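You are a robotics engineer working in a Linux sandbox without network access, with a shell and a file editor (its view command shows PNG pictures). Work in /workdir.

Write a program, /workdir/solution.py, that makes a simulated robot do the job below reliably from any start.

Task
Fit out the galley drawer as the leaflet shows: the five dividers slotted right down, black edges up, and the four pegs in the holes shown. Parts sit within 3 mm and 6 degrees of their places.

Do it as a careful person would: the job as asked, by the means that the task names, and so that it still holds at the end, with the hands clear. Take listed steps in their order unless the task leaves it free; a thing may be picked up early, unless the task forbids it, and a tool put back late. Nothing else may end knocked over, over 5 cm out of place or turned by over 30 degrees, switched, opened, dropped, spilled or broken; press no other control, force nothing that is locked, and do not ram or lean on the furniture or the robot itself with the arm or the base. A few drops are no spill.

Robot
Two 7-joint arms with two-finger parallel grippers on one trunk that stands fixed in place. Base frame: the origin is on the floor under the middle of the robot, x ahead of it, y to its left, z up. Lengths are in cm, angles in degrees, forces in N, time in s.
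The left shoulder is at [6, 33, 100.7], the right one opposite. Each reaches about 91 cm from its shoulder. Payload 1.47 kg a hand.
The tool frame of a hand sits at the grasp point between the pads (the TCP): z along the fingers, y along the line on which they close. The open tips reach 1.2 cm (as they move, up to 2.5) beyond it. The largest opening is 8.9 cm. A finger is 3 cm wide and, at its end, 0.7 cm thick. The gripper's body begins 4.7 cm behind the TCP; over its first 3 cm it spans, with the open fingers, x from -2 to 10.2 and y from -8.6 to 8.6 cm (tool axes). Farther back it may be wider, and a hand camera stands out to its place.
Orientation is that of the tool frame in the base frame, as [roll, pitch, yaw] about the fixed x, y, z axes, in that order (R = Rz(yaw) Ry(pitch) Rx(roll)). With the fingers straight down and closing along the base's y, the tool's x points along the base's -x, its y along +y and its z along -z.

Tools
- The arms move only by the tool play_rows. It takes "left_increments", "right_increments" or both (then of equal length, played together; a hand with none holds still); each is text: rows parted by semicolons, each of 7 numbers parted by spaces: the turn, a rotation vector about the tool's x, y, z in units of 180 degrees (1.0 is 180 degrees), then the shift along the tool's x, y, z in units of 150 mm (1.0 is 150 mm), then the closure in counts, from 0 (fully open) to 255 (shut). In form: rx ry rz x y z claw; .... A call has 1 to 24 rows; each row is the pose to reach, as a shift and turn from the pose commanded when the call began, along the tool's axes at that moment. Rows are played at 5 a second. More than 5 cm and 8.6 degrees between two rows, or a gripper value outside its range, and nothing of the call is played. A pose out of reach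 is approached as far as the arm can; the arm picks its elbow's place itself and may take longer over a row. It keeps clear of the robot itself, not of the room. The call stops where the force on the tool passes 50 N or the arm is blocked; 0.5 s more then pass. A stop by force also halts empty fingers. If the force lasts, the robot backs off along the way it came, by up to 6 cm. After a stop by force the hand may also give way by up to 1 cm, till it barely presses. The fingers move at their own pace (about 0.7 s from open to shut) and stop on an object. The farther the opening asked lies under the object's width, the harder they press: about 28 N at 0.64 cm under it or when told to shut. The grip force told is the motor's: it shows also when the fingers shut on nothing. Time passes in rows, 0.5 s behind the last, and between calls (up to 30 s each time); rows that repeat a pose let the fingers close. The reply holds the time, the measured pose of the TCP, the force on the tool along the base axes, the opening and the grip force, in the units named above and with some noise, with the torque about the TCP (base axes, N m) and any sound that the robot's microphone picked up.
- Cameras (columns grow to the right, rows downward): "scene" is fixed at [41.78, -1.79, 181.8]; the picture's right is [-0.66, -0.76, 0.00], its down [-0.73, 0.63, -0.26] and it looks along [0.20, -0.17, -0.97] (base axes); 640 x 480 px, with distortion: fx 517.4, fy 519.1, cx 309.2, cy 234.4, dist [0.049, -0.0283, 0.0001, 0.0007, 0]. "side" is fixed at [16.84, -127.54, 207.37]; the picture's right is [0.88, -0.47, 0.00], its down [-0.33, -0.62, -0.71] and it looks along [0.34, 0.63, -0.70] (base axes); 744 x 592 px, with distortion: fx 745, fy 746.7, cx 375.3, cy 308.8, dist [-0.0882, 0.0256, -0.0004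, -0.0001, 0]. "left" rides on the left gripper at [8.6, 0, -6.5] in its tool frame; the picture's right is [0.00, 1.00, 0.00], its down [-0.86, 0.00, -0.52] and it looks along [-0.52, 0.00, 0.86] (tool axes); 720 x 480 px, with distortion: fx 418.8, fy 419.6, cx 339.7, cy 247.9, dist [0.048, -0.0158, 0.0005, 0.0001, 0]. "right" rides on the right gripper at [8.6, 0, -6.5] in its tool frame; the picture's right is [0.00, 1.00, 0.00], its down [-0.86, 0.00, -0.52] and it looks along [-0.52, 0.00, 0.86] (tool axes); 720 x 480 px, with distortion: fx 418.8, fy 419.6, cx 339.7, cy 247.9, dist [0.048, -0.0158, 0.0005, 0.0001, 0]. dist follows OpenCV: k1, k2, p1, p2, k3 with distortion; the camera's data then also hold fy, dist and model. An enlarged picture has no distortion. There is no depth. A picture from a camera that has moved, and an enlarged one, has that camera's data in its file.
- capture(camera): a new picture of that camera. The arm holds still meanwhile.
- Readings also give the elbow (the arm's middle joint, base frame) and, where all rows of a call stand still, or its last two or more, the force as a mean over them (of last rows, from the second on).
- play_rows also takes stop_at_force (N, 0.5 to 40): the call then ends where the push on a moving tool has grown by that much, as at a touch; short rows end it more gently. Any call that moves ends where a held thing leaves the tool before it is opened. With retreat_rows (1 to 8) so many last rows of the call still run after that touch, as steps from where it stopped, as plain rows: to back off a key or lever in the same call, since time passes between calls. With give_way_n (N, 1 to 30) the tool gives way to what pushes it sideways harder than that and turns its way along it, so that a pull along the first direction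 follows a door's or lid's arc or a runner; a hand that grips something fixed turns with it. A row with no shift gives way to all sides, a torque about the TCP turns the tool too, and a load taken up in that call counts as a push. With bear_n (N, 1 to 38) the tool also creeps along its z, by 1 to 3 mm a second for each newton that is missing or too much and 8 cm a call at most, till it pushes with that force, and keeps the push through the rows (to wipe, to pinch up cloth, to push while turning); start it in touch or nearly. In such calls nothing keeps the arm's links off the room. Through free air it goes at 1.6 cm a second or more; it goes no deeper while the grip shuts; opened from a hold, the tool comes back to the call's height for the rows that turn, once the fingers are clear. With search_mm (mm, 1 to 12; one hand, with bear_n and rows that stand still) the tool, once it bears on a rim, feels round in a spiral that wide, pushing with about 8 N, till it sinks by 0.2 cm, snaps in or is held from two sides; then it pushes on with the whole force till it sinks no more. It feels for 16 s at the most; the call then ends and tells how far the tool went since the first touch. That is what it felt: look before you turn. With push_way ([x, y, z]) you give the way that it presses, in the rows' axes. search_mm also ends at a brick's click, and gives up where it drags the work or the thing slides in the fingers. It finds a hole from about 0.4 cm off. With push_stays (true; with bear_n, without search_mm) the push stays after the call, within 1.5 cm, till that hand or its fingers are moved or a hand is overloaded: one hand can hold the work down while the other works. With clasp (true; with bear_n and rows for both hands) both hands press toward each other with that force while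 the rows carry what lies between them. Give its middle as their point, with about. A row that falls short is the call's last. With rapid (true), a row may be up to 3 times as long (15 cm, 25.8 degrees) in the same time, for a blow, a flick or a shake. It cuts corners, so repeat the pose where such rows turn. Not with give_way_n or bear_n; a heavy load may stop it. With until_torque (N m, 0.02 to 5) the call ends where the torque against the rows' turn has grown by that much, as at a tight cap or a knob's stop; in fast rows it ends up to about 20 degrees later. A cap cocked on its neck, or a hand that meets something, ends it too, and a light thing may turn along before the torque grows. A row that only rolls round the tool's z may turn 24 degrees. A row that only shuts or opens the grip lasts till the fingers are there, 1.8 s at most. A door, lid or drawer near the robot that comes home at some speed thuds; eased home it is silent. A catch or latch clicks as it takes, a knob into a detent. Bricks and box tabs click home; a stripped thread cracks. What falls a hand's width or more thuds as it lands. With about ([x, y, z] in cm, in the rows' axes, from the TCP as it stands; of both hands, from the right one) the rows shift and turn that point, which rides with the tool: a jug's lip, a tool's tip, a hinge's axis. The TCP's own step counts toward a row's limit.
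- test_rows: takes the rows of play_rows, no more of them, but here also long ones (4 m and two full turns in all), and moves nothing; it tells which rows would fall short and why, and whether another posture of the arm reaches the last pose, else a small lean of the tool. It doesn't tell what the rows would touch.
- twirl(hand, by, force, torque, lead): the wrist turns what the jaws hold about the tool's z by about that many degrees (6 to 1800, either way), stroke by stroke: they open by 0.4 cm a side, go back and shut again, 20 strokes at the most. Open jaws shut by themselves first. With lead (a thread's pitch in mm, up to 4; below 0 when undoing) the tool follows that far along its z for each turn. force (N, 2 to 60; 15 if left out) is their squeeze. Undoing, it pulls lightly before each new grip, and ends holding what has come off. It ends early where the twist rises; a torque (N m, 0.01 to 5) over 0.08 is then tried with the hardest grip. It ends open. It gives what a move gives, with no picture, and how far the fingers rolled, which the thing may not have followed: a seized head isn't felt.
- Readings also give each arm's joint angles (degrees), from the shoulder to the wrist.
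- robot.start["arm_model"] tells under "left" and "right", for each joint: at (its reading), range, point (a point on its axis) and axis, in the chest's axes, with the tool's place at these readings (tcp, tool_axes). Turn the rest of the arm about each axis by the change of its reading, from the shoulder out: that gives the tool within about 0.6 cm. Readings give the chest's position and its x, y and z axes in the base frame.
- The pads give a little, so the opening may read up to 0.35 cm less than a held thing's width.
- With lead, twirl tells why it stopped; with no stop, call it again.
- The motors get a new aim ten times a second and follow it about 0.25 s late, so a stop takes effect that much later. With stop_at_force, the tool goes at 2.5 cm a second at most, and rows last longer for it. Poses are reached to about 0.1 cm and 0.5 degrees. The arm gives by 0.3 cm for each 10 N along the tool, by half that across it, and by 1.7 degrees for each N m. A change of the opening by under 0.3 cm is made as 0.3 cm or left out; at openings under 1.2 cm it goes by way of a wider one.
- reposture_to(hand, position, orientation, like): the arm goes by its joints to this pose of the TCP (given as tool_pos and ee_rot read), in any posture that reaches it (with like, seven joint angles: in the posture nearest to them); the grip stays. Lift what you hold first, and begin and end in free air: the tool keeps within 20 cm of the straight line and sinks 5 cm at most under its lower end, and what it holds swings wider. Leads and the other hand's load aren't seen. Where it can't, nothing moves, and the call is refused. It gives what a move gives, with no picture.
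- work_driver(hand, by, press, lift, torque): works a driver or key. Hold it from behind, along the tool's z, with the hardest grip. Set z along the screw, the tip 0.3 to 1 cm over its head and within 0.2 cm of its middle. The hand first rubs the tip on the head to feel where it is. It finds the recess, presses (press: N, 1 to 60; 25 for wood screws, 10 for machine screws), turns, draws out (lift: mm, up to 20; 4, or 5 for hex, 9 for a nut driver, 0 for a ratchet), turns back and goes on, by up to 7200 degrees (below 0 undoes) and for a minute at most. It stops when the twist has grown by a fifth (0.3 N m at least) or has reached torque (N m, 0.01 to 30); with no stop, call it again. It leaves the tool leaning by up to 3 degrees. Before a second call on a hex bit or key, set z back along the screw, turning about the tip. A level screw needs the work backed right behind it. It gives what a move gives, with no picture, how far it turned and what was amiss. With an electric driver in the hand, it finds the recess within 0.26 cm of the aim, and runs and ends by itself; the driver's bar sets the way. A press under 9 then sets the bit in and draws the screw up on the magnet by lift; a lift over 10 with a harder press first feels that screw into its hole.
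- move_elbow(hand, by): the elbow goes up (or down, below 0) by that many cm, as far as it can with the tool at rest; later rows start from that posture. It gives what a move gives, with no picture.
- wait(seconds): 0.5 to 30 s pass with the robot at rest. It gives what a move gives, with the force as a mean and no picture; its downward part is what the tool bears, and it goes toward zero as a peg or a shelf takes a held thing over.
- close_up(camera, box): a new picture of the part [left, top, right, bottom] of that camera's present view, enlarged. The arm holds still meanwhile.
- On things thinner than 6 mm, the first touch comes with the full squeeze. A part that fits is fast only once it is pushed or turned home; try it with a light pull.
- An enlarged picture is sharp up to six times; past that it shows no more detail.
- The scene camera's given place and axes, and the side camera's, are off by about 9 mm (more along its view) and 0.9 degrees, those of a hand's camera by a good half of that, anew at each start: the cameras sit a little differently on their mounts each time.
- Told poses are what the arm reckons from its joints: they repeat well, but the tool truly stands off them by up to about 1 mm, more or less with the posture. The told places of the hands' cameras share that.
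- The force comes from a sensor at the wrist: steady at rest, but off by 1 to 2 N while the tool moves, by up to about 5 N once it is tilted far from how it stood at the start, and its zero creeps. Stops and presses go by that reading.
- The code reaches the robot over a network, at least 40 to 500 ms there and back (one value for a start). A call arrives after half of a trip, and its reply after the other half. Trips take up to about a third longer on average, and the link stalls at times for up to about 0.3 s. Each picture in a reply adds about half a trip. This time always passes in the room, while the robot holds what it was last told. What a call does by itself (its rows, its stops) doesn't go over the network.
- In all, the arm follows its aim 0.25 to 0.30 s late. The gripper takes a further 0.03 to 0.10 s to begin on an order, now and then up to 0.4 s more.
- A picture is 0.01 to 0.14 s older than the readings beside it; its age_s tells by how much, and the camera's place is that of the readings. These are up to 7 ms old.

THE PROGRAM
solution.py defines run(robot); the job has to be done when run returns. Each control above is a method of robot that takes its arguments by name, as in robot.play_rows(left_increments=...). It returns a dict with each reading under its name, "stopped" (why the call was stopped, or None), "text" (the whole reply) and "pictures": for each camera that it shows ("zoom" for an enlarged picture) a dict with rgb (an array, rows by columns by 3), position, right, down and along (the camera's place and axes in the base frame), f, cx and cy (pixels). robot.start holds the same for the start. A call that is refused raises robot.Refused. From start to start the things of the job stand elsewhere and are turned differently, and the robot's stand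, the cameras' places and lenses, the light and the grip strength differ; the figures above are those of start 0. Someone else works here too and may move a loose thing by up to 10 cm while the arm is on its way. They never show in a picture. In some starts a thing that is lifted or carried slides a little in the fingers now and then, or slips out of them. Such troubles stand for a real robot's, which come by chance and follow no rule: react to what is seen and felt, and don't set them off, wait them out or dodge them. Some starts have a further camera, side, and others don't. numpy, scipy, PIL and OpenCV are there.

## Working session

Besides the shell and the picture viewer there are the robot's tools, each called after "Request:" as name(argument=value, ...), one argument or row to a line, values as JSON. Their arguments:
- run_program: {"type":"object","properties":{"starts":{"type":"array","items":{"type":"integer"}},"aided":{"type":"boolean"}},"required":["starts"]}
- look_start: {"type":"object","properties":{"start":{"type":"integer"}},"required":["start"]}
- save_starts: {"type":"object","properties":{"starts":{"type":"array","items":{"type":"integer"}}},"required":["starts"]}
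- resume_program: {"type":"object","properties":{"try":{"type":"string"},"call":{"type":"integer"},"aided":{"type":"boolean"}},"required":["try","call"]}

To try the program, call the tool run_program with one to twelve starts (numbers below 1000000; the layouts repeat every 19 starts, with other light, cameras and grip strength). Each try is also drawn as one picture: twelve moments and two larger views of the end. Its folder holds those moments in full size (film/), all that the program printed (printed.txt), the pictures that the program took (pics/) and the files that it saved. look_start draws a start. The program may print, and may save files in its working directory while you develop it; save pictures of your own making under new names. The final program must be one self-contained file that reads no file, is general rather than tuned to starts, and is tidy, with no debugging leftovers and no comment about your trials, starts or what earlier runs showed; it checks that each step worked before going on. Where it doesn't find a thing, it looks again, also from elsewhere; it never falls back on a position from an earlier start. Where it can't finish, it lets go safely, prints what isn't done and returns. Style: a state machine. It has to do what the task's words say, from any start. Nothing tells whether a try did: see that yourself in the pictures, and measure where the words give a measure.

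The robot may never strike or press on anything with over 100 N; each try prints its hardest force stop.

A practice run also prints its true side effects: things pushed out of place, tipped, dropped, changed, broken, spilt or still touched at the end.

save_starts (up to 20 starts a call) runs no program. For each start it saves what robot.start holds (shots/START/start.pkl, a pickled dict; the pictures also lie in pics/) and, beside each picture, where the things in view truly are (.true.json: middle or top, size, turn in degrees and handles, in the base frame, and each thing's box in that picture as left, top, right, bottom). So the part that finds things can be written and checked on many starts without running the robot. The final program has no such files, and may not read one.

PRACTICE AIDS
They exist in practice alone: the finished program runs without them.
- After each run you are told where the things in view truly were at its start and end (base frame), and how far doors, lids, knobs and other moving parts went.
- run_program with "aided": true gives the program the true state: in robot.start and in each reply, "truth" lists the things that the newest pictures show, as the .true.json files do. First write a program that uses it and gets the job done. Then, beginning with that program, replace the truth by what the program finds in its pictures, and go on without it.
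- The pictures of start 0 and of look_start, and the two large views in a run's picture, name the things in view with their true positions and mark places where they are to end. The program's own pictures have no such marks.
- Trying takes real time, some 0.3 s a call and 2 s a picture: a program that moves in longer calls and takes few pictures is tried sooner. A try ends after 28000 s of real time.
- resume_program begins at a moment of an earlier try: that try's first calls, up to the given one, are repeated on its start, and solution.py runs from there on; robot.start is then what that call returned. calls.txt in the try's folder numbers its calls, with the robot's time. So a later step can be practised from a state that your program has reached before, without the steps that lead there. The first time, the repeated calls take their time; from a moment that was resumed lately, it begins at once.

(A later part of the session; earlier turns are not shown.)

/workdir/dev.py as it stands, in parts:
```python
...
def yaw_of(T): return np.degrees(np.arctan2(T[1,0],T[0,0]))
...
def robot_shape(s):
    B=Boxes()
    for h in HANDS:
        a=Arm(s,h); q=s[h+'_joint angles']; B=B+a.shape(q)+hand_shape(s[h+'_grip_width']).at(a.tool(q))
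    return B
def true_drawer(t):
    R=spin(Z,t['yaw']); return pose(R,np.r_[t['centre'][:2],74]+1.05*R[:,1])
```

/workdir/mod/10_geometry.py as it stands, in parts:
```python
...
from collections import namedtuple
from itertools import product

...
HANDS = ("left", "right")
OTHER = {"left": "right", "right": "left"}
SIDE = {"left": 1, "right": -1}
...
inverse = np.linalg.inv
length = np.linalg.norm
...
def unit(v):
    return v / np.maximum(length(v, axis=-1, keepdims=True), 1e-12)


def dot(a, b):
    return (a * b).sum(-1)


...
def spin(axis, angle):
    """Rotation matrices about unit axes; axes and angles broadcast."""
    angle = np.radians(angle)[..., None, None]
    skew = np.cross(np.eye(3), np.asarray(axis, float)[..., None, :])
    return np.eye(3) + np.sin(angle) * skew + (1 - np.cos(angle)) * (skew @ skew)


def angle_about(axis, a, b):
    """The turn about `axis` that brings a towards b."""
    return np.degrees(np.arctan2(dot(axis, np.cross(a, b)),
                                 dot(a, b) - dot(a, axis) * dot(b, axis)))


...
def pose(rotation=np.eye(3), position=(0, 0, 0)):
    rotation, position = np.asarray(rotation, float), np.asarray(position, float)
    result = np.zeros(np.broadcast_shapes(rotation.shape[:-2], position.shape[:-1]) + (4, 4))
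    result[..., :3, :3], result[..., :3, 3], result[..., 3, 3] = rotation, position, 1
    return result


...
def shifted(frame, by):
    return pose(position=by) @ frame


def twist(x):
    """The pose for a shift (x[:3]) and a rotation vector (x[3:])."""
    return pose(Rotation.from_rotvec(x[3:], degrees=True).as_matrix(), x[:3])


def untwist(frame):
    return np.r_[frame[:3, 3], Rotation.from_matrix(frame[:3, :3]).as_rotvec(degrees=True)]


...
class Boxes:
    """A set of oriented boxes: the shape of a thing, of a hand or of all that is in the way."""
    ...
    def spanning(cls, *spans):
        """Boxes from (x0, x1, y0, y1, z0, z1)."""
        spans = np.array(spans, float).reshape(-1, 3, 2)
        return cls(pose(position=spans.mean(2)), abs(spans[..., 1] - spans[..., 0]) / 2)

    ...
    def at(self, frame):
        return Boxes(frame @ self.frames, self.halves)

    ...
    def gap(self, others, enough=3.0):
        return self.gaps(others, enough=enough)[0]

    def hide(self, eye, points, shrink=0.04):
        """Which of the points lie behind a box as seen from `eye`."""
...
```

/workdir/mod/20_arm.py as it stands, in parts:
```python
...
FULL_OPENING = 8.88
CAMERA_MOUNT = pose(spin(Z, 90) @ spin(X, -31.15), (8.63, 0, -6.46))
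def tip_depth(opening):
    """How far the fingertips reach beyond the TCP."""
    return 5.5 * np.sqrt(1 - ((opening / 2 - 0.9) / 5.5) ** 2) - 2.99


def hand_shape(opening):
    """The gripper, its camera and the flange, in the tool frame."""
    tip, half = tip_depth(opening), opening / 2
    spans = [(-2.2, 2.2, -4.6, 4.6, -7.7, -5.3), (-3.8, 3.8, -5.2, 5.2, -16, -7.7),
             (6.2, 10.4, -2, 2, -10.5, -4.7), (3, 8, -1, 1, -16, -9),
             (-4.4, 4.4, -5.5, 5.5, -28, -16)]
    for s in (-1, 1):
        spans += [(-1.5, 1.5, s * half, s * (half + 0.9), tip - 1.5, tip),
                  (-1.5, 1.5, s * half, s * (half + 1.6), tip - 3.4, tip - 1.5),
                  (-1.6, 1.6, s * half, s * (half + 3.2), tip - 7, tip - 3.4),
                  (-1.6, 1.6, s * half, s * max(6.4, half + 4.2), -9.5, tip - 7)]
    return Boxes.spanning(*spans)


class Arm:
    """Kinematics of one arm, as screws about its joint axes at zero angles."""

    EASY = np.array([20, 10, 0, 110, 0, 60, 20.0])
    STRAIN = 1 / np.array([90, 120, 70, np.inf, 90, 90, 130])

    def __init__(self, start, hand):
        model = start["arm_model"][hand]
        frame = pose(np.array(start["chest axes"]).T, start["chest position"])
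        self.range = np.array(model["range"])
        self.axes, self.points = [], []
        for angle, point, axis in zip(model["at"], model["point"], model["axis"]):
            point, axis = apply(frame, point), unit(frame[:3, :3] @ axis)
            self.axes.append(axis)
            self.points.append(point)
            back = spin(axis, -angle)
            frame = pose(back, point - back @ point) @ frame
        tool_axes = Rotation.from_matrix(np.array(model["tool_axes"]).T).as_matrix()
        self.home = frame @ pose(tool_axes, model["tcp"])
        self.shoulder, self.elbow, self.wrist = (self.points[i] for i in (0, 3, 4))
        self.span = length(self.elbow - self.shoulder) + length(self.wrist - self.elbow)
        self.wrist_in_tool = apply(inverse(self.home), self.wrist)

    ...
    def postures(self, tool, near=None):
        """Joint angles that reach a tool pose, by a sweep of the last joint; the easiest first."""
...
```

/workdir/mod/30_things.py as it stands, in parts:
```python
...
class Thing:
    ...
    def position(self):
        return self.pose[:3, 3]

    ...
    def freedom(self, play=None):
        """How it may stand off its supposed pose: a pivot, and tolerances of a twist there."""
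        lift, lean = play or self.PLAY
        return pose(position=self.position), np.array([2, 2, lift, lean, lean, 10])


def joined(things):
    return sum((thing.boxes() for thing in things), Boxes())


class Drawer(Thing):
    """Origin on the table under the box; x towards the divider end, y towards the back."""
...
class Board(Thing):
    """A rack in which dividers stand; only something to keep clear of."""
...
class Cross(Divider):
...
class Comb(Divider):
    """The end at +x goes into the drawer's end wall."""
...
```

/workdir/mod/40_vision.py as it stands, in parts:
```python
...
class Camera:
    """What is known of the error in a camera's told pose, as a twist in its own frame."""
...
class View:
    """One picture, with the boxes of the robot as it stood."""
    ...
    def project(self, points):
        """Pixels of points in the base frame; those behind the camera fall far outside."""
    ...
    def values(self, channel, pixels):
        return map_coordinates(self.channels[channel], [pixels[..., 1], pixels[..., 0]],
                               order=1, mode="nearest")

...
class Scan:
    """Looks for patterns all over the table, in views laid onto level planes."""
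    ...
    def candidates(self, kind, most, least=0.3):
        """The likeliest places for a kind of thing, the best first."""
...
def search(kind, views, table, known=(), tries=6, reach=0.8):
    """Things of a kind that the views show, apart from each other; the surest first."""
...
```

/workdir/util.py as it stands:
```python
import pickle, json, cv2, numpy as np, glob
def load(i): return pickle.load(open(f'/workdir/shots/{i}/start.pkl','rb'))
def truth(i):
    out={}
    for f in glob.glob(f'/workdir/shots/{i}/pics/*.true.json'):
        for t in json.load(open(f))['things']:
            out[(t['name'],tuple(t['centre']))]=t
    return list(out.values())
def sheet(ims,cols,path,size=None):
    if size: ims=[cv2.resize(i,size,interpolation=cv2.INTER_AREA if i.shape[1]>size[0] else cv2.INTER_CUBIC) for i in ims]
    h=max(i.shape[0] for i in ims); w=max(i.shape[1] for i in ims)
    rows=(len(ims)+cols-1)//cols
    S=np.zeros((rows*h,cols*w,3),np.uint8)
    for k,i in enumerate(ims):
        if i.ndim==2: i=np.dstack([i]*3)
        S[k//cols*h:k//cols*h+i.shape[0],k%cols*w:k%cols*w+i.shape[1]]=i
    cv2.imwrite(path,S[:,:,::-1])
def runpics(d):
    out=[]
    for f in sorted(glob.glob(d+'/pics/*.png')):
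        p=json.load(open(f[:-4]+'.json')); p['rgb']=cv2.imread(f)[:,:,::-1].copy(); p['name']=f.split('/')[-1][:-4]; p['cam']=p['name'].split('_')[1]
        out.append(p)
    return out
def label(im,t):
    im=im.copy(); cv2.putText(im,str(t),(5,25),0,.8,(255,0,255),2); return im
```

View /workdir/tmp/b.png

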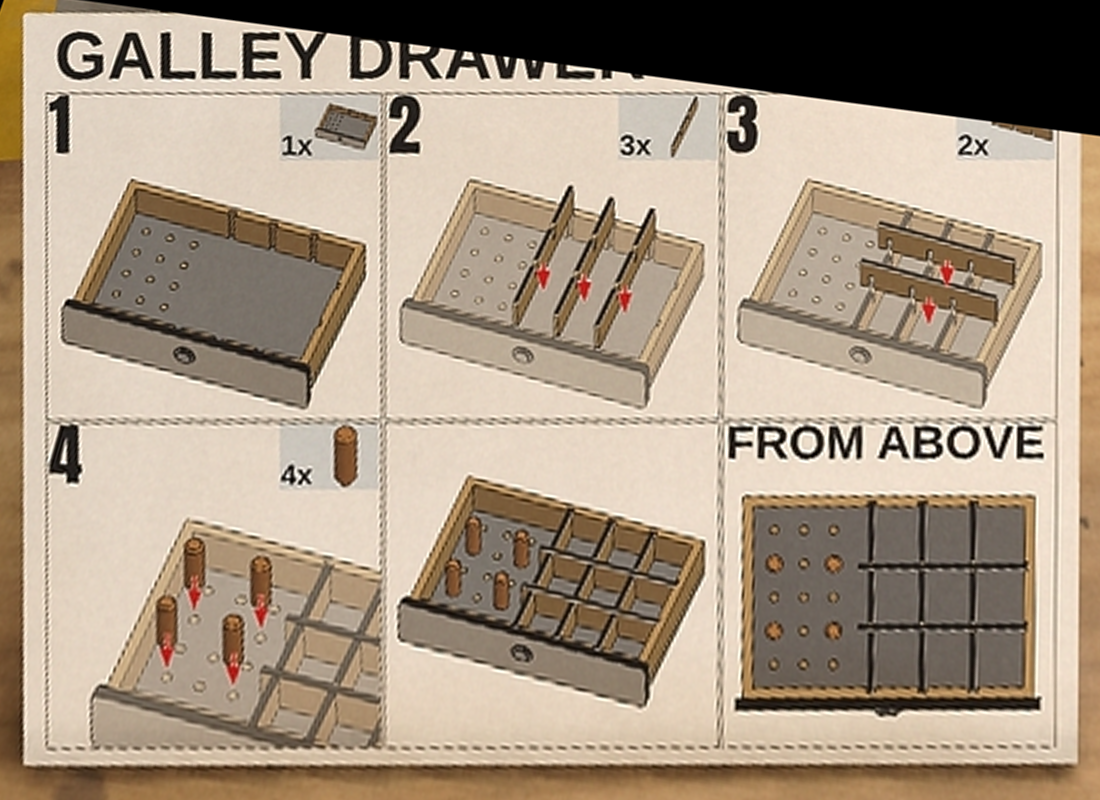

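```bash
cd /workdir && python - <<'EOF'
p='mod/20_arm.py'; s=open(p).read()
a=s.index('def hand_shape'); b=s.index('class Arm')
s=s[:a]+'''def hand_shape(width, play=0.0):
    """The gripper, its camera and the flange in the tool frame, as it opens by `play`."""
    tip, back = tip_depth(width), tip_depth(width + play)
    inner, outer = width / 2, (width + play) / 2
    spans = [(-2.2, 2.2, -4.6, 4.6, -7.7, -5.3), (-3.8, 3.8, -5.2, 5.2, -16, -7.7),
             (6.2, 10.4, -2, 2, -10.5, -4.7), (3, 8, -1, 1, -16, -9),
             (-4.4, 4.4, -5.5, 5.5, -28, -16)]
    for s in (-1, 1):
        spans += [(-1.5, 1.5, s * inner, s * (outer + 0.8), back - 1.5, tip),
                  (-1.5, 1.5, s * inner, s * (outer + 1.5), back - 3.4, tip - 1.5),
                  (-1.6, 1.6, s * inner, s * (outer + 3.2), back - 7, tip - 3.4),
                  (-1.6, 1.6, s * inner, s * max(6.4, outer + 4.2), -9.5, tip - 7)]
    return Boxes.spanning(*spans)


def tool_axes(heading, tilt, roll=0):
    """Fingers leaning by `tilt` from straight down towards `heading`; with no roll, camera on top."""
    return spin(Z, heading) @ spin(Y, -np.asarray(tilt)) @ spin(X, 180) @ spin(Z, roll)


'''+s[b:]
s=s.replace('''        tool_axes = Rotation.from_matrix(np.array(model["tool_axes"]).T).as_matrix()
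        self.home = frame @ pose(tool_axes, model["tcp"])''','''        axes = Rotation.from_matrix(np.array(model["tool_axes"]).T).as_matrix()
        self.home = frame @ pose(axes, model["tcp"])''')
s+='''class Hand:
    """An arm with its gripper, as last read, and the part that it holds."""

    def __init__(self, name, start):
        self.name, self.arm = name, Arm(start, name)
        self.claw = 0
        self.part = self.hold = None
        self.read(start)

    def read(self, reply):
        angles, position, joints, self.opening, force = (
            reply[f"{self.name}_{key}"]
            for key in ("ee_rot", "tool_pos", "joint angles", "grip_width", "ft_force"))
        self.tool = pose(Rotation.from_euler("xyz", angles, degrees=True).as_matrix(), position)
        self.joints, self.force = np.array(joints), np.array(force)
        if self.part:
            self.part.pose = self.tool @ self.hold

    def take(self, part):
        """Notes where in the fingers the part is."""
        self.part, self.hold = part, inverse(self.tool) @ part.pose

    def boxes(self):
        return self.arm.shape(self.joints) + hand_shape(self.opening).at(self.tool)


class Rig:
    """The robot's controls."""

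    def __init__(self, robot):
        self.robot = robot
        self.hands = {name: Hand(name, robot.start) for name in HANDS}
        self.cameras = {name: Camera(name) for name in {*robot.start["pictures"], *HANDS}}
        self.fixed = {name: View(self.cameras[name], picture, Boxes())
                      for name, picture in sorted(robot.start["pictures"].items())
                      if name not in HANDS}

    def command(self, control, **arguments):
        reply = getattr(self.robot, control)(**arguments)
        for hand in self.hands.values():
            hand.read(reply)
        return reply

    def settle(self):
        self.command("wait", seconds=0.5)

    def look(self, camera, points=None):
        """A new view; with `points` a fixed camera's picture is enlarged around them."""
        shape = sum((hand.boxes() for hand in self.hands.values()), Boxes())
        if points is None:
            picture = self.robot.capture(camera=camera)["pictures"][camera]
        else:
            whole = self.fixed[camera]
            pixels = whole.project(points)
            low = np.clip(pixels.min(0) - 15, 0, whole.size - 100)
            high = np.clip(pixels.max(0) + 15, low + 100, whole.size)
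            box = [int(value) for value in (*low, *high)]
            picture = self.robot.close_up(camera=camera, box=box)["pictures"]["zoom"]
        return View(self.cameras[camera], picture, shape)

    def play(self, hand, steps, **options):
        """Plays twists from the present pose as rows; tells whether all were played."""
        text = ";".join(" ".join(f"{value:.6f}" for value in np.r_[step[3:] / 180, step[:3] / 15])
                        + f" {hand.claw}" for step in steps)
        return not self.command("play_rows", **{f"{hand.name}_increments": text}, **options)["stopped"]

    def grip(self, hand, opening):
        hand.claw = int(round(255 * (1 - np.clip(opening / FULL_OPENING, 0, 1))))
        self.play(hand, [np.zeros(6)])

    def slide(self, hand, goal, step=1.5, touch=None):
        """Moves straight to a pose, `step` cm a row; tells whether nothing stopped it."""
        way = untwist(inverse(hand.tool) @ goal)
        if length(way[3:]) < 0.2:
            way[3:] = 0
        count = int(max(length(way[:3]) / step, length(way[3:]) / (3 * step))) + 1
        poses = [twist(way * k / count) for k in range(count + 1)]
        options = {"stop_at_force": touch} if touch else {}
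        return all(self.play(hand, [untwist(inverse(poses[k]) @ p) for p in poses[k + 1:k + 25]],
                             **options) for k in range(0, count, 24))

    def repose(self, hand, joints):
        """Moves by the joints; tells whether the arm got there."""
        tool = hand.arm.tool(joints)
        angles = Rotation.from_matrix(tool[:3, :3]).as_euler("xyz", degrees=True)
        try:
            self.command("reposture_to", hand=hand.name, position=tool[:3, 3].tolist(),
                         orientation=angles.tolist(), like=joints.tolist())
        except self.robot.Refused:
            return False
        miss = untwist(inverse(tool) @ hand.tool)
        return length(miss[:3]) < 1 and length(miss[3:]) < 3


'''
open(p,'w').write(s)
EOF
cat > mod/50_planner.py <<'EOF'
# ------------------------------------------------------------------------------------- planning

LIFT = 7.2          # height from which parts go in, and to which they are lifted
PICK_PLAY = 2.0     # how much wider than a part the fingers are when they come for it
SEAT_PLAY = 1.0     # and when they let go of it in the drawer
HANDOVER_COST = 5.0

# The tool's pose in the part's frame, the pose from which it comes in, and the width gripped.
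Grasp = namedtuple("Grasp", "tool back width cost")
# A grasp of a part at some place: the part's pose there and the posture at the grasp.
Access = namedtuple("Access", "cost grasp frame joints")


def make_grasp(kind, tool, width, cost):
    """Adds the way in that is clearest of the part; None if the hand does not fit on it."""
    hand = hand_shape(width + PICK_PLAY)
    if hand.gaps(kind.shape, tool[None])[0] < 0.3:
        return None
    backs = tool @ pose(position=[(0, 0, -7), (4.5, 0, -6), (-4.5, 0, -6)])
    slim = hand_shape(0.0).gaps(kind.shape, backs, enough=2.2)
    return Grasp(tool, backs[slim.argmax()], width, cost)


@cache
def grasps(kind):
    """The ways to hold a kind of part."""
    found = []

    def add(axes, contact, inset, width, cost):
        tool = pose(axes, contact - (tip_depth(width) - inset) * axes[:, 2])
        found.append(make_grasp(kind, tool, width, cost))

    if kind is Peg:
        for tilt, roll, z in product((0, 20, 35, 50, 65, 80, 100, 120, 140, 160), (0, 180),
                                     (-1.6, -0.6, 0.6, 1.5, 2.4)):
            add(tool_axes(0, tilt, roll), z * Z, 1.1, kind.THICKNESS, 0.1 * abs(z - 1.5))
    else:
        for tilt, roll, x in product((-70, -58, -45, -32, -18, 0, 18, 32, 45, 58, 70), (0, 180),
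                                     np.arange(-8.4, 8.5, 1.2)):
            sine, cosine = abs(np.sin(np.radians(tilt))), np.cos(np.radians(tilt))
            depth = min(2.3, 2.9 - 1.5 * sine)
            inset = min(depth / 2 / cosine, 1.8)
            add(tool_axes(0, tilt, roll), (x, 0, 2.5 - depth + inset * cosine), inset,
                kind.THICKNESS, (x / 5) ** 2 + (tilt / 70) ** 2)
    return [grasp for grasp in found if grasp]


def reach_cost(arm, tools):
    """Low where the hand points away from its shoulder, camera up, with reach to spare."""
    outward = unit((tools[..., :3, 3] - arm.shoulder) * (1, 1, 0))
    camera, fingers = tools[..., :3, 0], tools[..., :3, 2]
    ahead = unit((camera + fingers) * (1, 1, 0))
    slack = arm.slack(tools)
    cost = (0.7 * (1 - dot(ahead, outward)) + 3 * np.maximum(-camera[..., 2], 0)
            + 4 * np.maximum(fingers[..., 2] + 0.3, 0) + 3 / np.maximum(slack + 0.5, 1))
    return np.where(slack > 0.6, cost, np.inf)


class World:
    """All that is known to stand on the table."""

    def __init__(self):
        self.table = 74.0
        self.drawer = self.leaflet = None
        self.boards, self.parts = [], []

    def things(self, *without):
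        return [thing for thing in [self.drawer, self.leaflet, *self.boards, *self.parts]
                if thing and thing not in without]

    def obstacles(self, *without):
        shape = Boxes.spanning((47, 140, -100, 100, 0, self.table)) + joined(self.things(*without))
        if not self.leaflet:
            shape += Boxes.spanning((52, 140, -100, 100, 0, self.table + 9),
                                    (78, 140, -60, 60, 0, self.table + 28))
        return shape

    def carry_seated(self):
        for part in self.parts:
            if part.seat:
                part.pose = self.drawer.pose @ part.seat.frame


class Planner:
    """Chooses grasps, postures and ways that keep clear of everything."""

    def __init__(self, world, hands):
        self.world, self.hands = world, hands

    def other(self, hand):
        return self.hands[OTHER[hand.name]]

    @staticmethod
    def posture(hand, tool, obstacles, near=None):
        for joints in hand.arm.postures(tool, near)[:90:6]:
            if hand.arm.shape(joints).gap(obstacles, 0.5) > 0:
                return joints
        return None

    def rest(self, hand):
        """A posture beside the table, out of the cameras' way."""
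        tool = pose(tool_axes(0, 10), (35, 43 * SIDE[hand.name], self.world.table + 27))
        return hand.arm.postures(tool)[0]

    def accesses(self, hand, part, frame, play, options=None, margin=0.3):
        """The grasps by which a hand can take a part from `frame` or put it there, best first."""
        options = options or grasps(type(part))
        obstacles = self.world.obstacles(part)
        frames = frame @ part.alike
        tools, backs = (frames[:, None] @ np.array([grasp[k] for grasp in options]) for k in (0, 1))
        way = [tools, (2 * tools + backs) / 3, backs, shifted(tools, LIFT / 3 * Z),
               shifted(tools, LIFT * Z)]
        costs = np.max([reach_cost(hand.arm, poses) for poses in way], 0)
        gaps = np.full(costs.shape, 1.5)
        widths = np.array([grasp.width for grasp in options])
        for poses, width in product(way, set(widths)):
            open_ = np.isfinite(costs) & (gaps > margin) & (widths == width)
            gaps[open_] = np.minimum(gaps[open_],
                                     hand_shape(width, play).gaps(obstacles, poses[open_], 1.5))
        costs = np.where(gaps > margin, costs + 0.5 / np.maximum(gaps, 0.1), np.inf)
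        found = []
        for n, grasp in enumerate(options):
            for k in np.argsort(costs[:, n])[:min(3, np.isfinite(costs[:, n]).sum())]:
                joints = self.posture(hand, tools[k, n], obstacles)
                if joints is not None:
                    found.append(Access(costs[k, n] + grasp.cost, grasp, frames[k], joints))
                    break
        return sorted(found, key=lambda access: access.cost)

    def seatings(self, hand, part, seat, options=None, margin=0.3):
        frame = self.world.drawer.pose @ seat.frame
        return self.accesses(hand, part, frame, SEAT_PLAY, options, margin)

    @staticmethod
    def partners(part, mine, theirs):
        """Those of the (cost, grasp) pairs `theirs` that leave room for my grasp, best first."""
        turns = part.alike[::max(1, len(part.alike) // 12)]
        options = [(cost, Grasp(turn @ grasp.tool, turn @ grasp.back, grasp.width, grasp.cost))
                   for (cost, grasp), turn in product(theirs, turns)]
        gaps = np.full(len(options), 1.5)
        widths = np.array([grasp.width for _, grasp in options])
        for (a, b), width in product(((0, 0), (0, 1), (1, 0)), set(widths)):
            open_ = np.flatnonzero((gaps > 0.4) & (widths == width))
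            poses = np.array([options[n][1][b] for n in open_]).reshape(-1, 4, 4)
            gaps[open_] = np.minimum(gaps[open_], hand_shape(width, PICK_PLAY).gaps(
                hand_shape(mine.width, PICK_PLAY).at(mine[a]), poses, 1.5))
        return sorted(((cost + 0.7 / gap, grasp) for (cost, grasp), gap in zip(options, gaps)
                       if gap > 0.4), key=lambda option: option[0])

    def pickup(self, part, seat):
        """The hand and grasp with which a part gets to its seat most easily, or None."""
        picks = {name: self.accesses(hand, part, part.pose, PICK_PLAY)
                 for name, hand in self.hands.items()}
        places = {name: [(access.cost, access.grasp) for access in self.seatings(hand, part, seat)]
                  for name, hand in self.hands.items()}
        options = [(pick.cost + cost - grasp.cost, name, pick) for name in HANDS
                   for pick, (cost, grasp) in product(picks[name], places[name])
                   if grasp is pick.grasp]
        for name in HANDS:
            theirs = places[OTHER[name]]
            for pick in picks[name] if theirs else ():
                bound = pick.cost + HANDOVER_COST + theirs[0][0]
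                if options and bound > min(option[0] for option in options):
                    break
                options += [(pick.cost + HANDOVER_COST + cost, name, pick)
                            for cost, _ in self.partners(part, pick.grasp, theirs[:40])[:1]]
        if not options:
            return None
        cost, name, pick = min(options, key=lambda option: option[0])
        return self.hands[name], pick._replace(cost=cost)

    def meeting(self, giver, part, mine, theirs):
        """Postures in which the giver offers a part and the other hand stands ready, or None."""
        taker, obstacles = self.other(giver), self.world.obstacles(part)
        axes = tool_axes(*np.array(list(product(range(-180, 180, 20), range(0, 101, 20),
                                                range(-180, 180, 30)))).T)
        spots = np.array(list(product((62, 68), (-8, 0, 8), self.world.table + np.array([17, 23]))))
        frames = pose((axes @ mine.tool[:3, :3].T)[:, None], spots).reshape(-1, 4, 4)
        costs = (reach_cost(giver.arm, frames @ mine.tool) + 0.05 * frames[:, 2, 3]
                 + reach_cost(taker.arm, frames @ theirs.tool))
        frames = frames[np.argsort(costs)[:min(600, np.isfinite(costs).sum())]]
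        shape = part.shape
        for grasp, k in product((mine, theirs), (0, 1)):
            shape += hand_shape(grasp.width, PICK_PLAY).at(grasp[k])
        for frame in frames[shape.gaps(obstacles, frames) > 2.5][:40]:
            offer = self.posture(giver, frame @ mine.tool,
                                 obstacles + hand_shape(theirs.width).at(frame @ theirs.back))
            if offer is not None:
                ready = self.posture(taker, frame @ theirs.back, obstacles + giver.arm.shape(offer)
                                     + hand_shape(mine.width).at(frame @ mine.back))
                if ready is not None and len(taker.arm.postures(frame @ theirs.tool)):
                    return offer, ready
        return None

    def viewpoints(self, hand, points, heading, tilt, distance):
        """Postures from which a hand's camera sees the points about as wished, best first."""
        ways = np.array(list(product(range(-180, 180, 15), range(-20, 61, 10), (0.8, 1, 1.2, 1.45))))
        axes = tool_axes(ways[:, 0], ways[:, 1] + 31) @ CAMERA_MOUNT[:3, :3]
        eyes = np.mean(points, 0) - distance * ways[:, 2:] * axes[:, :, 2]
        tools = pose(axes, eyes) @ inverse(CAMERA_MOUNT)
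        costs = (reach_cost(hand.arm, tools) * 0.5 + ((ways[:, 1] - tilt) / 25) ** 2
                 + (((ways[:, 0] - heading + 180) % 360 - 180) / 50) ** 2 + 4 * abs(ways[:, 2] - 1))
        order = np.argsort(costs)[:min(300, np.isfinite(costs).sum())]
        other = self.other(hand).boxes()
        obstacles = self.world.obstacles() + other
        order = order[hand_shape(hand.opening).gaps(obstacles, tools[order], 4.0) > 3.5]
        hidden = [other.hide(eyes[k], points).mean() for k in order]
        for k in order[np.argsort(costs[order] + 8 * np.array(hidden))]:
            joints = self.posture(hand, tools[k], obstacles, hand.joints)
            if joints is not None:
                yield joints

    def passable(self, hand, start, end, obstacles):
        """Whether the straight move of the joints is clear, with what the hand holds."""
        steps = np.linspace(start, end, int(abs(end - start).max() / 2.5) + 3)
        tools = hand.arm.tool(steps)
        path = tools[:, :3, 3]
        if (length(path - np.linspace(path[0], path[-1], len(path)), axis=1).max() > 17
                or path[:, 2].min() < path[[0, -1], 2].min() - 4):
            return False
        shape = hand_shape(hand.opening)
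        if hand.part:
            shape += hand.part.shape.at(hand.hold)
            carried = (tools @ hand.hold)[:, 0, 3]
            if carried.min() < min(carried[0] - 1, carried[-1] - 1, 58):
                return False
        gaps = shape.gaps(obstacles, tools)
        gone, to_go = (length(path - path[k], axis=1) for k in (0, -1))
        needed = np.minimum(2.0, np.minimum(gaps[0] + 0.1 * gone, gaps[-1] + 0.1 * to_go) - 0.15)
        return (gaps >= needed).all() and all(
            hand.arm.shape(joints).gap(obstacles, 0.5) > -0.5 for joints in steps[3:-3:4])

    def routes(self, hand, goal):
        """Lists of postures that lead to the goal without touching anything, the plainest first."""
        obstacles = self.world.obstacles(hand.part) + self.other(hand).boxes()
        known = {}

        def clear(a, b):
            key = (*a, *b)
            if key not in known:
                known[key] = self.passable(hand, a, b, obstacles)
            return known[key]

        def detours(joints):
            tool = hand.arm.tool(joints)
            inward = unit((hand.arm.shoulder - tool[:3, 3]) * (1, 1, 0))
            raised = [self.posture(hand, shifted(tool, up * Z + back * inward), obstacles, joints)
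                      for up, back in ((5, 1), (11, 5), (18, 10))]
            return [[]] + [[joints] for joints in raised if joints is not None]

        def hub(a, b):
            """A high posture half way."""
            tool = hand.arm.tool((a + b) / 2)
            tool[:3, 3] = (58, tool[1, 3] / 2 + 12 * SIDE[hand.name], self.world.table + 32)
            joints = self.posture(hand, tool, obstacles, (a + b) / 2)
            return [] if joints is None else [joints]

        if clear(hand.joints, goal):
            yield [goal]
        pairs = sorted(product(enumerate(detours(hand.joints)), enumerate(detours(goal))),
                       key=lambda pair: pair[0][0] + pair[1][0])
        middles = [[], hub(hand.joints, goal)] + [[self.rest(hand)]] * (hand.part is None)
        for middle, ((_, first), (_, last)) in product(middles, pairs):
            route = first + middle + last + [goal]
            if len(route) > 1 and all(map(clear, [hand.joints] + route, route)):
                yield route


EOF
sed -i 's/^from itertools import product/from functools import cache\nfrom itertools import product/' mod/10_geometry.py
cat >> dev.py <<'EOF'
Seat_=namedtuple('Seat_','kind frame')
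def true_world(i):
    s=load(i); tr=truth(i); w=World(); w.drawer=Drawer(true_drawer([t for t in tr if t['name']=='galley drawer'][0]))
    for t in tr:
        if t['name']=='cross divider': w.parts.append(Cross(pose(spin(Z,t['yaw']),t['centre'])))
        if t['name']=='comb divider': w.parts.append(Comb(pose(spin(Z,t['yaw']),t['centre'])))
        if t['name']=='bowl peg':
            R=spin(Z,t['yaw']+90)@spin(Y,90) if t['tilt']>45 else np.eye(3)
            w.parts.append(Peg(pose(R,t['centre'])))
    for kind,off,hl,hw in((Cross,0,12.5,7.5),(Comb,-3,11.5,8)):
        g=[p for p in w.parts if type(p) is kind]; R=g[0].pose[:3,:3]; c=np.mean([p.position for p in g],0)+off*R[:,1]; c[2]=74
        w.boards.append(Board(pose(R,c),hl,hw))
    v=View(Camera('scene'),s['pictures']['scene'],robot_shape(s)); d=search(Drawer,[v],74)[0]; l=search(Leaflet,[v],74,[d],reach=1.5)[0]
    fit([v],{d:d.freedom(),l:l.freedom()}); l.pose=w.drawer.pose@inverse(d.pose)@l.pose; w.leaflet=l
    return s,w
EOF
cat > tmp/t5.py <<'EOF'
exec(open('/workdir/dev.py').read())
import time
def desc(g,kind):
    T=g.tool; return 't%d%s x%.1f z%.1f'%(round(angle_about(-Y,-Z,T[:3,2])),'' if T[1,1]<0 else 'r',*(T[:3,3]+1.3*T[:3,2])[[0,2]])
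for i in map(int,sys.argv[1:]):
    s,w=true_world(i); H={h:Hand(h,s) for h in HANDS}; P=Planner(w,H); t0=time.time(); out=[]
    for h in H.values(): h.joints=P.rest(h); h.tool=h.arm.tool(h.joints)
    seats=[Seat_(Cross,pose(spin(Z,90),(u,0,4.1))) for u in(10,4,-2)]+[Seat_(Comb,pose(position=(6.38,v,4.1))) for v in(3.6,-3.6)]+[Seat_(Peg,pose(position=(u,v,4.1))) for v in(4,-4) for u in(-13.5,-6.5)]
    for seat in seats:
        for part in [p for p in w.parts if type(p) is seat.kind and not p.seat]:
            r=P.pickup(part,seat)
            if r: break
        if not r: out.append('NONE'); continue
        h,a=r; d=P.seatings(h,part,seat,[a.grasp]); o='%s %s c%.1f'%(h.name[0],desc(a.grasp,0),a.cost)
        if not d:
            pl=[(x.cost,x.grasp) for x in P.seatings(P.other(h),part,seat)]; c,g=P.partners(part,a.grasp,pl)[0]; m=P.meeting(h,part,a.grasp,g); o+=' H'+('' if m else '!')
        out.append(o); part.seat=seat; w.carry_seated()
    print(i,'%.0fs'%(time.time()-t0),len(w.parts),' | '.join(out))
EOF
(python tmp/t5.py 0 1 2 3 4 5 6 7 8 > tmp/o1 2>&1 & OMP_NUM_THREADS=1 python tmp/t5.py 9 10 11 12 13 14 15 16 17 18 > tmp/o2 2>&1; wait; cat tmp/o1 tmp/o2)
```

```text
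0 6s 9 l t0r x-6.0 z1.4 c10.3 H | l t18 x-4.8 z1.3 c4.3 | l t32 x-1.2 z1.4 c2.1 | r t0 x1.2 z1.4 c5.2 | r t0 x0.0 z1.4 c3.0 | r t65 x-0.1 z2.4 c2.8 | r t35 x-0.1 z2.5 c2.2 | r t50 x-0.1 z1.6 c1.9 | r t50 x-0.1 z2.5 c3.0
1 7s 9 l t-18r x1.2 z1.3 c2.4 | l t-18r x-0.0 z1.3 c2.2 | l t-18r x-0.0 z1.3 c1.5 | NONE | l t18 x-4.8 z1.3 c6.2 | l t20 x-0.0 z2.5 c4.3 | l t65 x-0.1 z2.4 c4.1 | NONE | r t35 x-0.1 z2.5 c2.7
2 8s 9 l t18 x-1.2 z1.3 c2.5 | l t-18r x1.2 z1.3 c2.2 | l t-18r x-0.0 z1.3 c1.5 | NONE | l t18 x-4.8 z1.3 c6.2 | l t35 x-0.1 z2.5 c4.7 | NONE | NONE | r t35 x-0.1 z2.5 c2.6
3 6s 9 l t18 x-2.4 z1.3 c2.8 | l t18 x-1.2 z1.3 c2.4 | l t32 x0.0 z1.4 c1.8 | NONE | r t0 x1.2 z1.4 c13.4 H! | NONE | r t35 x-0.1 z2.5 c3.8 | r t65 x-0.1 z2.4 c4.1 | r t35 x-0.1 z2.5 c2.3
4 6s 9 l t-18r x1.2 z1.3 c2.6 | l t-18r x1.2 z1.3 c2.3 | l t18 x0.0 z1.3 c1.6 | r t0 x1.2 z1.4 c12.6 H! | r t0 x0.0 z1.4 c3.8 | r t65 x-0.1 z2.4 c4.2 | l t50 x-0.1 z2.5 c1.8 | r t50 x-0.1 z1.6 c2.6 | r t35 x-0.1 z2.5 c2.1
5 8s 9 l t-18r x2.4 z1.3 c2.8 | l t-18r x1.2 z1.3 c2.4 | l t18 x-1.2 z1.3 c1.7 | NONE | r t0 x1.2 z1.4 c12.6 H! | l t20 x-0.0 z2.5 c3.3 | NONE | NONE | r t35 x-0.1 z2.5 c2.9
6 8s 9 l t-18r x1.2 z1.3 c2.6 | l t-18r x1.2 z1.3 c2.3 | l t18 x0.0 z1.3 c1.6 | l t18 x-4.8 z1.3 c7.4 | r t58 x-4.5 z1.5 c10.6 H | l t35 x-0.1 z2.5 c3.2 | NONE | NONE | r t35 x-0.1 z2.5 c2.3
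7 5s 9 l t-18r x1.2 z1.3 c2.6 | l t0 x-2.4 z1.4 c2.3 | l t18 x0.0 z1.3 c1.6 | l t18 x-4.8 z1.3 c6.5 | r t0 x1.2 z1.4 c4.8 | l t20 x-0.0 z2.5 c3.1 | r t50 x-0.1 z2.5 c3.8 | r t50 x-0.1 z2.5 c3.3 | r t35 x-0.1 z2.5 c2.2
8 5s 9 l t18 x-4.8 z1.3 c3.9 | l t18 x-2.4 z1.3 c2.7 | l t-32r x-0.0 z1.4 c1.8 | NONE | r t0 x0.0 z1.4 c3.7 | r t65 x-0.1 z2.4 c3.0 | r t35 x-0.1 z2.5 c1.7 | r t50 x-0.1 z1.6 c2.2 | r t50 x-0.1 z2.5 c3.6
9 5s 9 l t18 x-2.4 z1.3 c3.2 | l t18 x-1.2 z1.3 c2.5 | l t-18r x1.2 z1.3 c1.8 | r t0 x1.2 z1.4 c4.4 | r t0 x1.2 z1.4 c3.0 | r t65 x-0.1 z2.4 c2.9 | r t35 x-0.1 z2.5 c2.0 | r t50 x-0.1 z1.6 c2.0 | NONE
Traceback (most recent call last):
  File "/workdir/tmp/t5.py", line 6, in <module>
    s,w=true_world(i); H={h:Hand(h,s) for h in HANDS}; P=Planner(w,H); t0=time.time(); out=[]
        ~~~~~~~~~~^^^
  File "<string>", line 44, in true_world
IndexError: list index out of range
```

```bash
cd /workdir && python - <<'EOF'
s=open('dev.py').read()
s=s.replace("l=search(Leaflet,[v],74,[d],reach=1.5)[0]","l=(search(Leaflet,[v],74,[d],reach=1.5) or Scan([v],74,d.boxes()).candidates(Leaflet,1))[0]")
open('dev.py','w').write(s)
EOF
cat > tmp/t6.py <<'EOF'
exec(open('/workdir/dev.py').read())
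for i in range(19):
    s,w=true_world(i); H={h:Hand(h,s) for h in HANDS}
    D=w.drawer.pose; out=[]
    for kind,F,pre in((Cross,pose(spin(Z,90),(10,0,4.1)),[]),(Comb,pose(position=(6.38,3.6,4.1)),[Cross(pose(spin(Z,90),(u,0,4.1))) for u in(10,4,-2)]),(Peg,pose(position=(-13.5,4,4.1)),[])):
        G=grasps(kind); T=((F@kind.alike)[:,None]@np.array([g.tool for g in G])).reshape(-1,4,4)
        ob=Drawer.shape+joined(pre)+Boxes.spanning((-99,99,-99,99,-9,0)); T=T[hand_shape(kind.THICKNESS,1).gaps(ob,T)>.3]
        o=kind.__name__
        for h in HANDS:
            o+=' '+h[0]+' '+'/'.join('%.1f'%np.minimum(H[h].arm.slack(shifted(D@T,(-dx,0,0))),H[h].arm.slack(shifted(D@T,(-dx,0,7)))).max() for dx in((0,4) if i!=10 else(0,4,7)))
        out.append(o)
    print(i,D[:2,3].round(1),round(yaw_of(D)),' | '.join(out),'leaf',w.leaflet.position[:2].round(0))
EOF
python tmp/t6.py
```

```text
0 [71.3 -9.8] -91 Cross l 4.9/7.4 r 26.6/30.4 | Comb l -6.3/-2.8 r 2.0/5.9 | Peg l 0.7/4.6 r 6.2/9.9 leaf [ 91. -19.]
1 [72.6 12.1] -90 Cross l 18.3/21.5 r 15.9/19.0 | Comb l 0.1/3.9 r -5.4/-1.9 | Peg l 1.1/5.0 r -3.8/-0.5 leaf [92.  9.]
2 [73.3  9.9] -87 Cross l 15.4/18.5 r 16.6/19.9 | Comb l -0.8/3.1 r -6.0/-2.3 | Peg l 1.9/5.9 r -3.5/-0.1 leaf [88.  8.]
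3 [73.9  5.7] -93 Cross l 14.5/17.6 r 18.1/21.4 | Comb l -3.2/0.6 r -3.6/0.1 | Peg l -1.5/2.5 r -1.7/1.7 leaf [96.  4.]
4 [69.6  6.3] -84 Cross l 14.9/17.8 r 21.5/24.9 | Comb l 2.2/6.0 r -2.0/1.6 | Peg l 7.3/11.2 r 1.1/4.6 leaf [93.  1.]
5 [74.1 10.8] -84 Cross l 14.2/17.4 r 15.4/18.7 | Comb l -1.0/2.9 r -7.8/-4.2 | Peg l 2.5/6.5 r -4.8/-1.5 leaf [96.  7.]
6 [71.6 10.4] -84 Cross l 16.0/19.1 r 17.8/21.0 | Comb l 1.4/5.2 r -5.4/-1.8 | Peg l 5.1/9.0 r -2.5/0.8 leaf [89. 23.]
7 [68.9 11. ] -88 Cross l 19.9/23.0 r 19.5/22.6 | Comb l 3.6/7.4 r -2.3/1.3 | Peg l 5.6/9.5 r -0.4/2.9 leaf [96.  5.]
8 [71.9 -0.3] -87 Cross l 9.9/12.7 r 22.7/26.3 | Comb l -2.4/1.3 r -1.4/2.4 | Peg l 3.4/7.4 r 2.2/5.8 leaf [97.  8.]
9 [68.8 -2.7] -91 Cross l 11.9/14.5 r 26.5/30.1 | Comb l -1.0/2.6 r 3.1/6.9 | Peg l 4.2/8.2 r 6.1/9.7 leaf [94. -6.]
10 [73.7 -4.2] -7 Cross l -9.5/-5.6/-2.6 r -2.5/1.5/4.5 | Comb l 1.7/5.1/7.7 r 1.5/5.0/7.5 | Peg l 21.4/24.6/26.9 r 17.6/20.5/22.6 leaf [ 68. -75.]
11 [74.2 -5.1] -87 Cross l 4.9/7.6 r 22.3/26.0 | Comb l -6.3/-2.7 r -2.5/1.3 | Peg l 0.6/4.6 r 1.8/5.5 leaf [87. -2.]
12 [74.5 10.5] -95 Cross l 17.3/20.7 r 14.8/17.9 | Comb l -2.8/1.1 r -5.4/-1.8 | Peg l -0.9/2.6 r -4.5/-1.2 leaf [96.  1.]
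13 [71.9  1.2] -81 Cross l 8.6/11.4 r 21.6/25.2 | Comb l -1.2/2.5 r -3.3/0.5 | Peg l 6.4/10.4 r 1.1/4.7 leaf [93. -3.]
14 [73.1  1.2] -90 Cross l 11.2/14.1 r 21.0/24.5 | Comb l -3.4/0.3 r -2.3/1.5 | Peg l 0.7/4.7 r 0.7/4.2 leaf [94. -4.]
15 [71.1  1.6] -91 Cross l 13.3/16.2 r 22.6/26.1 | Comb l -1.5/2.2 r -0.2/3.5 | Peg l 2.3/6.2 r 2.4/5.9 leaf [88.  7.]
16 [69.1 -7.9] -93 Cross l 8.6/11.1 r 28.3/31.9 | Comb l -3.7/-0.2 r 4.3/8.2 | Peg l 2.2/6.1 r 7.8/11.5 leaf [ 95. -10.]
17 [70.   6.7] -90 Cross l 17.2/20.2 r 21.1/24.3 | Comb l 1.3/5.1 r -1.0/2.6 | Peg l 3.9/7.9 r 1.1/4.4 leaf [91.  3.]
18 [71.8 -5. ] -89 Cross l 7.4/10.1 r 24.6/28.3 | Comb l -4.4/-0.8 r 0.2/4.1 | Peg l 2.0/5.9 r 4.1/7.8 leaf [93.  3.]
```

```bash
cd /workdir && cat > tmp/t7.py <<'EOF'
exec(open('/workdir/dev.py').read())
s,w=true_world(4); H={h:Hand(h,s) for h in HANDS}; P=Planner(w,H)
seats=[Seat_(Cross,pose(spin(Z,90),(u,0,4.1))) for u in(10,4,-2)]
for p,se in zip([p for p in w.parts if type(p) is Cross],seats): p.seat=se
w.carry_seated(); part=[p for p in w.parts if type(p) is Comb][0]; seat=Seat_(Comb,pose(position=(6.38,3.6,4.1)))
h,a=P.pickup(part,seat); pl=[(x.cost,x.grasp) for x in P.seatings(P.other(h),part,seat)]; c,g=P.partners(part,a.grasp,pl)[0]
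print(a.grasp.tool,g.tool)
giver,taker,mine,theirs=h,P.other(h),a.grasp,g; obstacles=w.obstacles(part)
axes = tool_axes(*np.array(list(product(range(-180, 180, 20), range(0, 101, 20),range(-180, 180, 30)))).T)
spots = np.array(list(product((62, 68), (-8, 0, 8), 74 + np.array([17, 23]))))
frames = pose((axes @ mine.tool[:3, :3].T)[:, None], spots).reshape(-1, 4, 4)
costs = (reach_cost(giver.arm, frames @ mine.tool) + 0.05 * frames[:, 2, 3]+ reach_cost(taker.arm, frames @ theirs.tool))
for f in frames[np.argsort(costs)[:6]]:
    o=giver.arm.postures(f@mine.tool)[0]; r=taker.arm.postures(f@theirs.back)[0]
    print(f[:3,3],f[:3,0],f[:3,2],giver.arm.shape(o).gap(taker.arm.shape(r)),giver.arm.shape(o).gap(hand_shape(.6).at(f@theirs.back)),taker.arm.shape(r).gap(hand_shape(.6).at(f@mine.back)))
EOF
python tmp/t7.py
```

```text
[[ 1.    0.    0.    1.2 ]
 [ 0.   -1.   -0.    0.  ]
 [ 0.    0.   -1.    2.68]
 [ 0.    0.    0.    1.  ]] [[-0.95 -0.    0.31 -5.19]
 [-0.    1.   -0.    0.  ]
 [-0.31 -0.   -0.95  2.56]
 [ 0.    0.    0.    1.  ]]
[62. -8. 91.] [0.34 0.94 0.  ] [-0.81  0.3   0.5 ] -13.889434079654675 -8.84478747706815 -5.245399347667134
[62.  8. 91.] [0. 1. 0.] [-0.87  0.    0.5 ] -15.188698308484081 -10.293892653385633 -6.5530207711434265
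[62.  0. 91.] [0.34 0.94 0.  ] [-0.81  0.3   0.5 ] -14.047266608277514 -9.645499380756494 -5.908498516029859
[62.  0. 91.] [0. 1. 0.] [-0.87  0.    0.5 ] -14.480608798742384 -8.393733935941771 -6.621539564458881
[68. -8. 91.] [0.34 0.94 0.  ] [-0.81  0.3   0.5 ] -14.18423521082093 -9.831292639582626 -4.549895186663375
[68.  8. 91.] [0. 1. 0.] [-0.87  0.    0.5 ] -16.60394442678476 -9.24827506196252 -6.132815639027863
```

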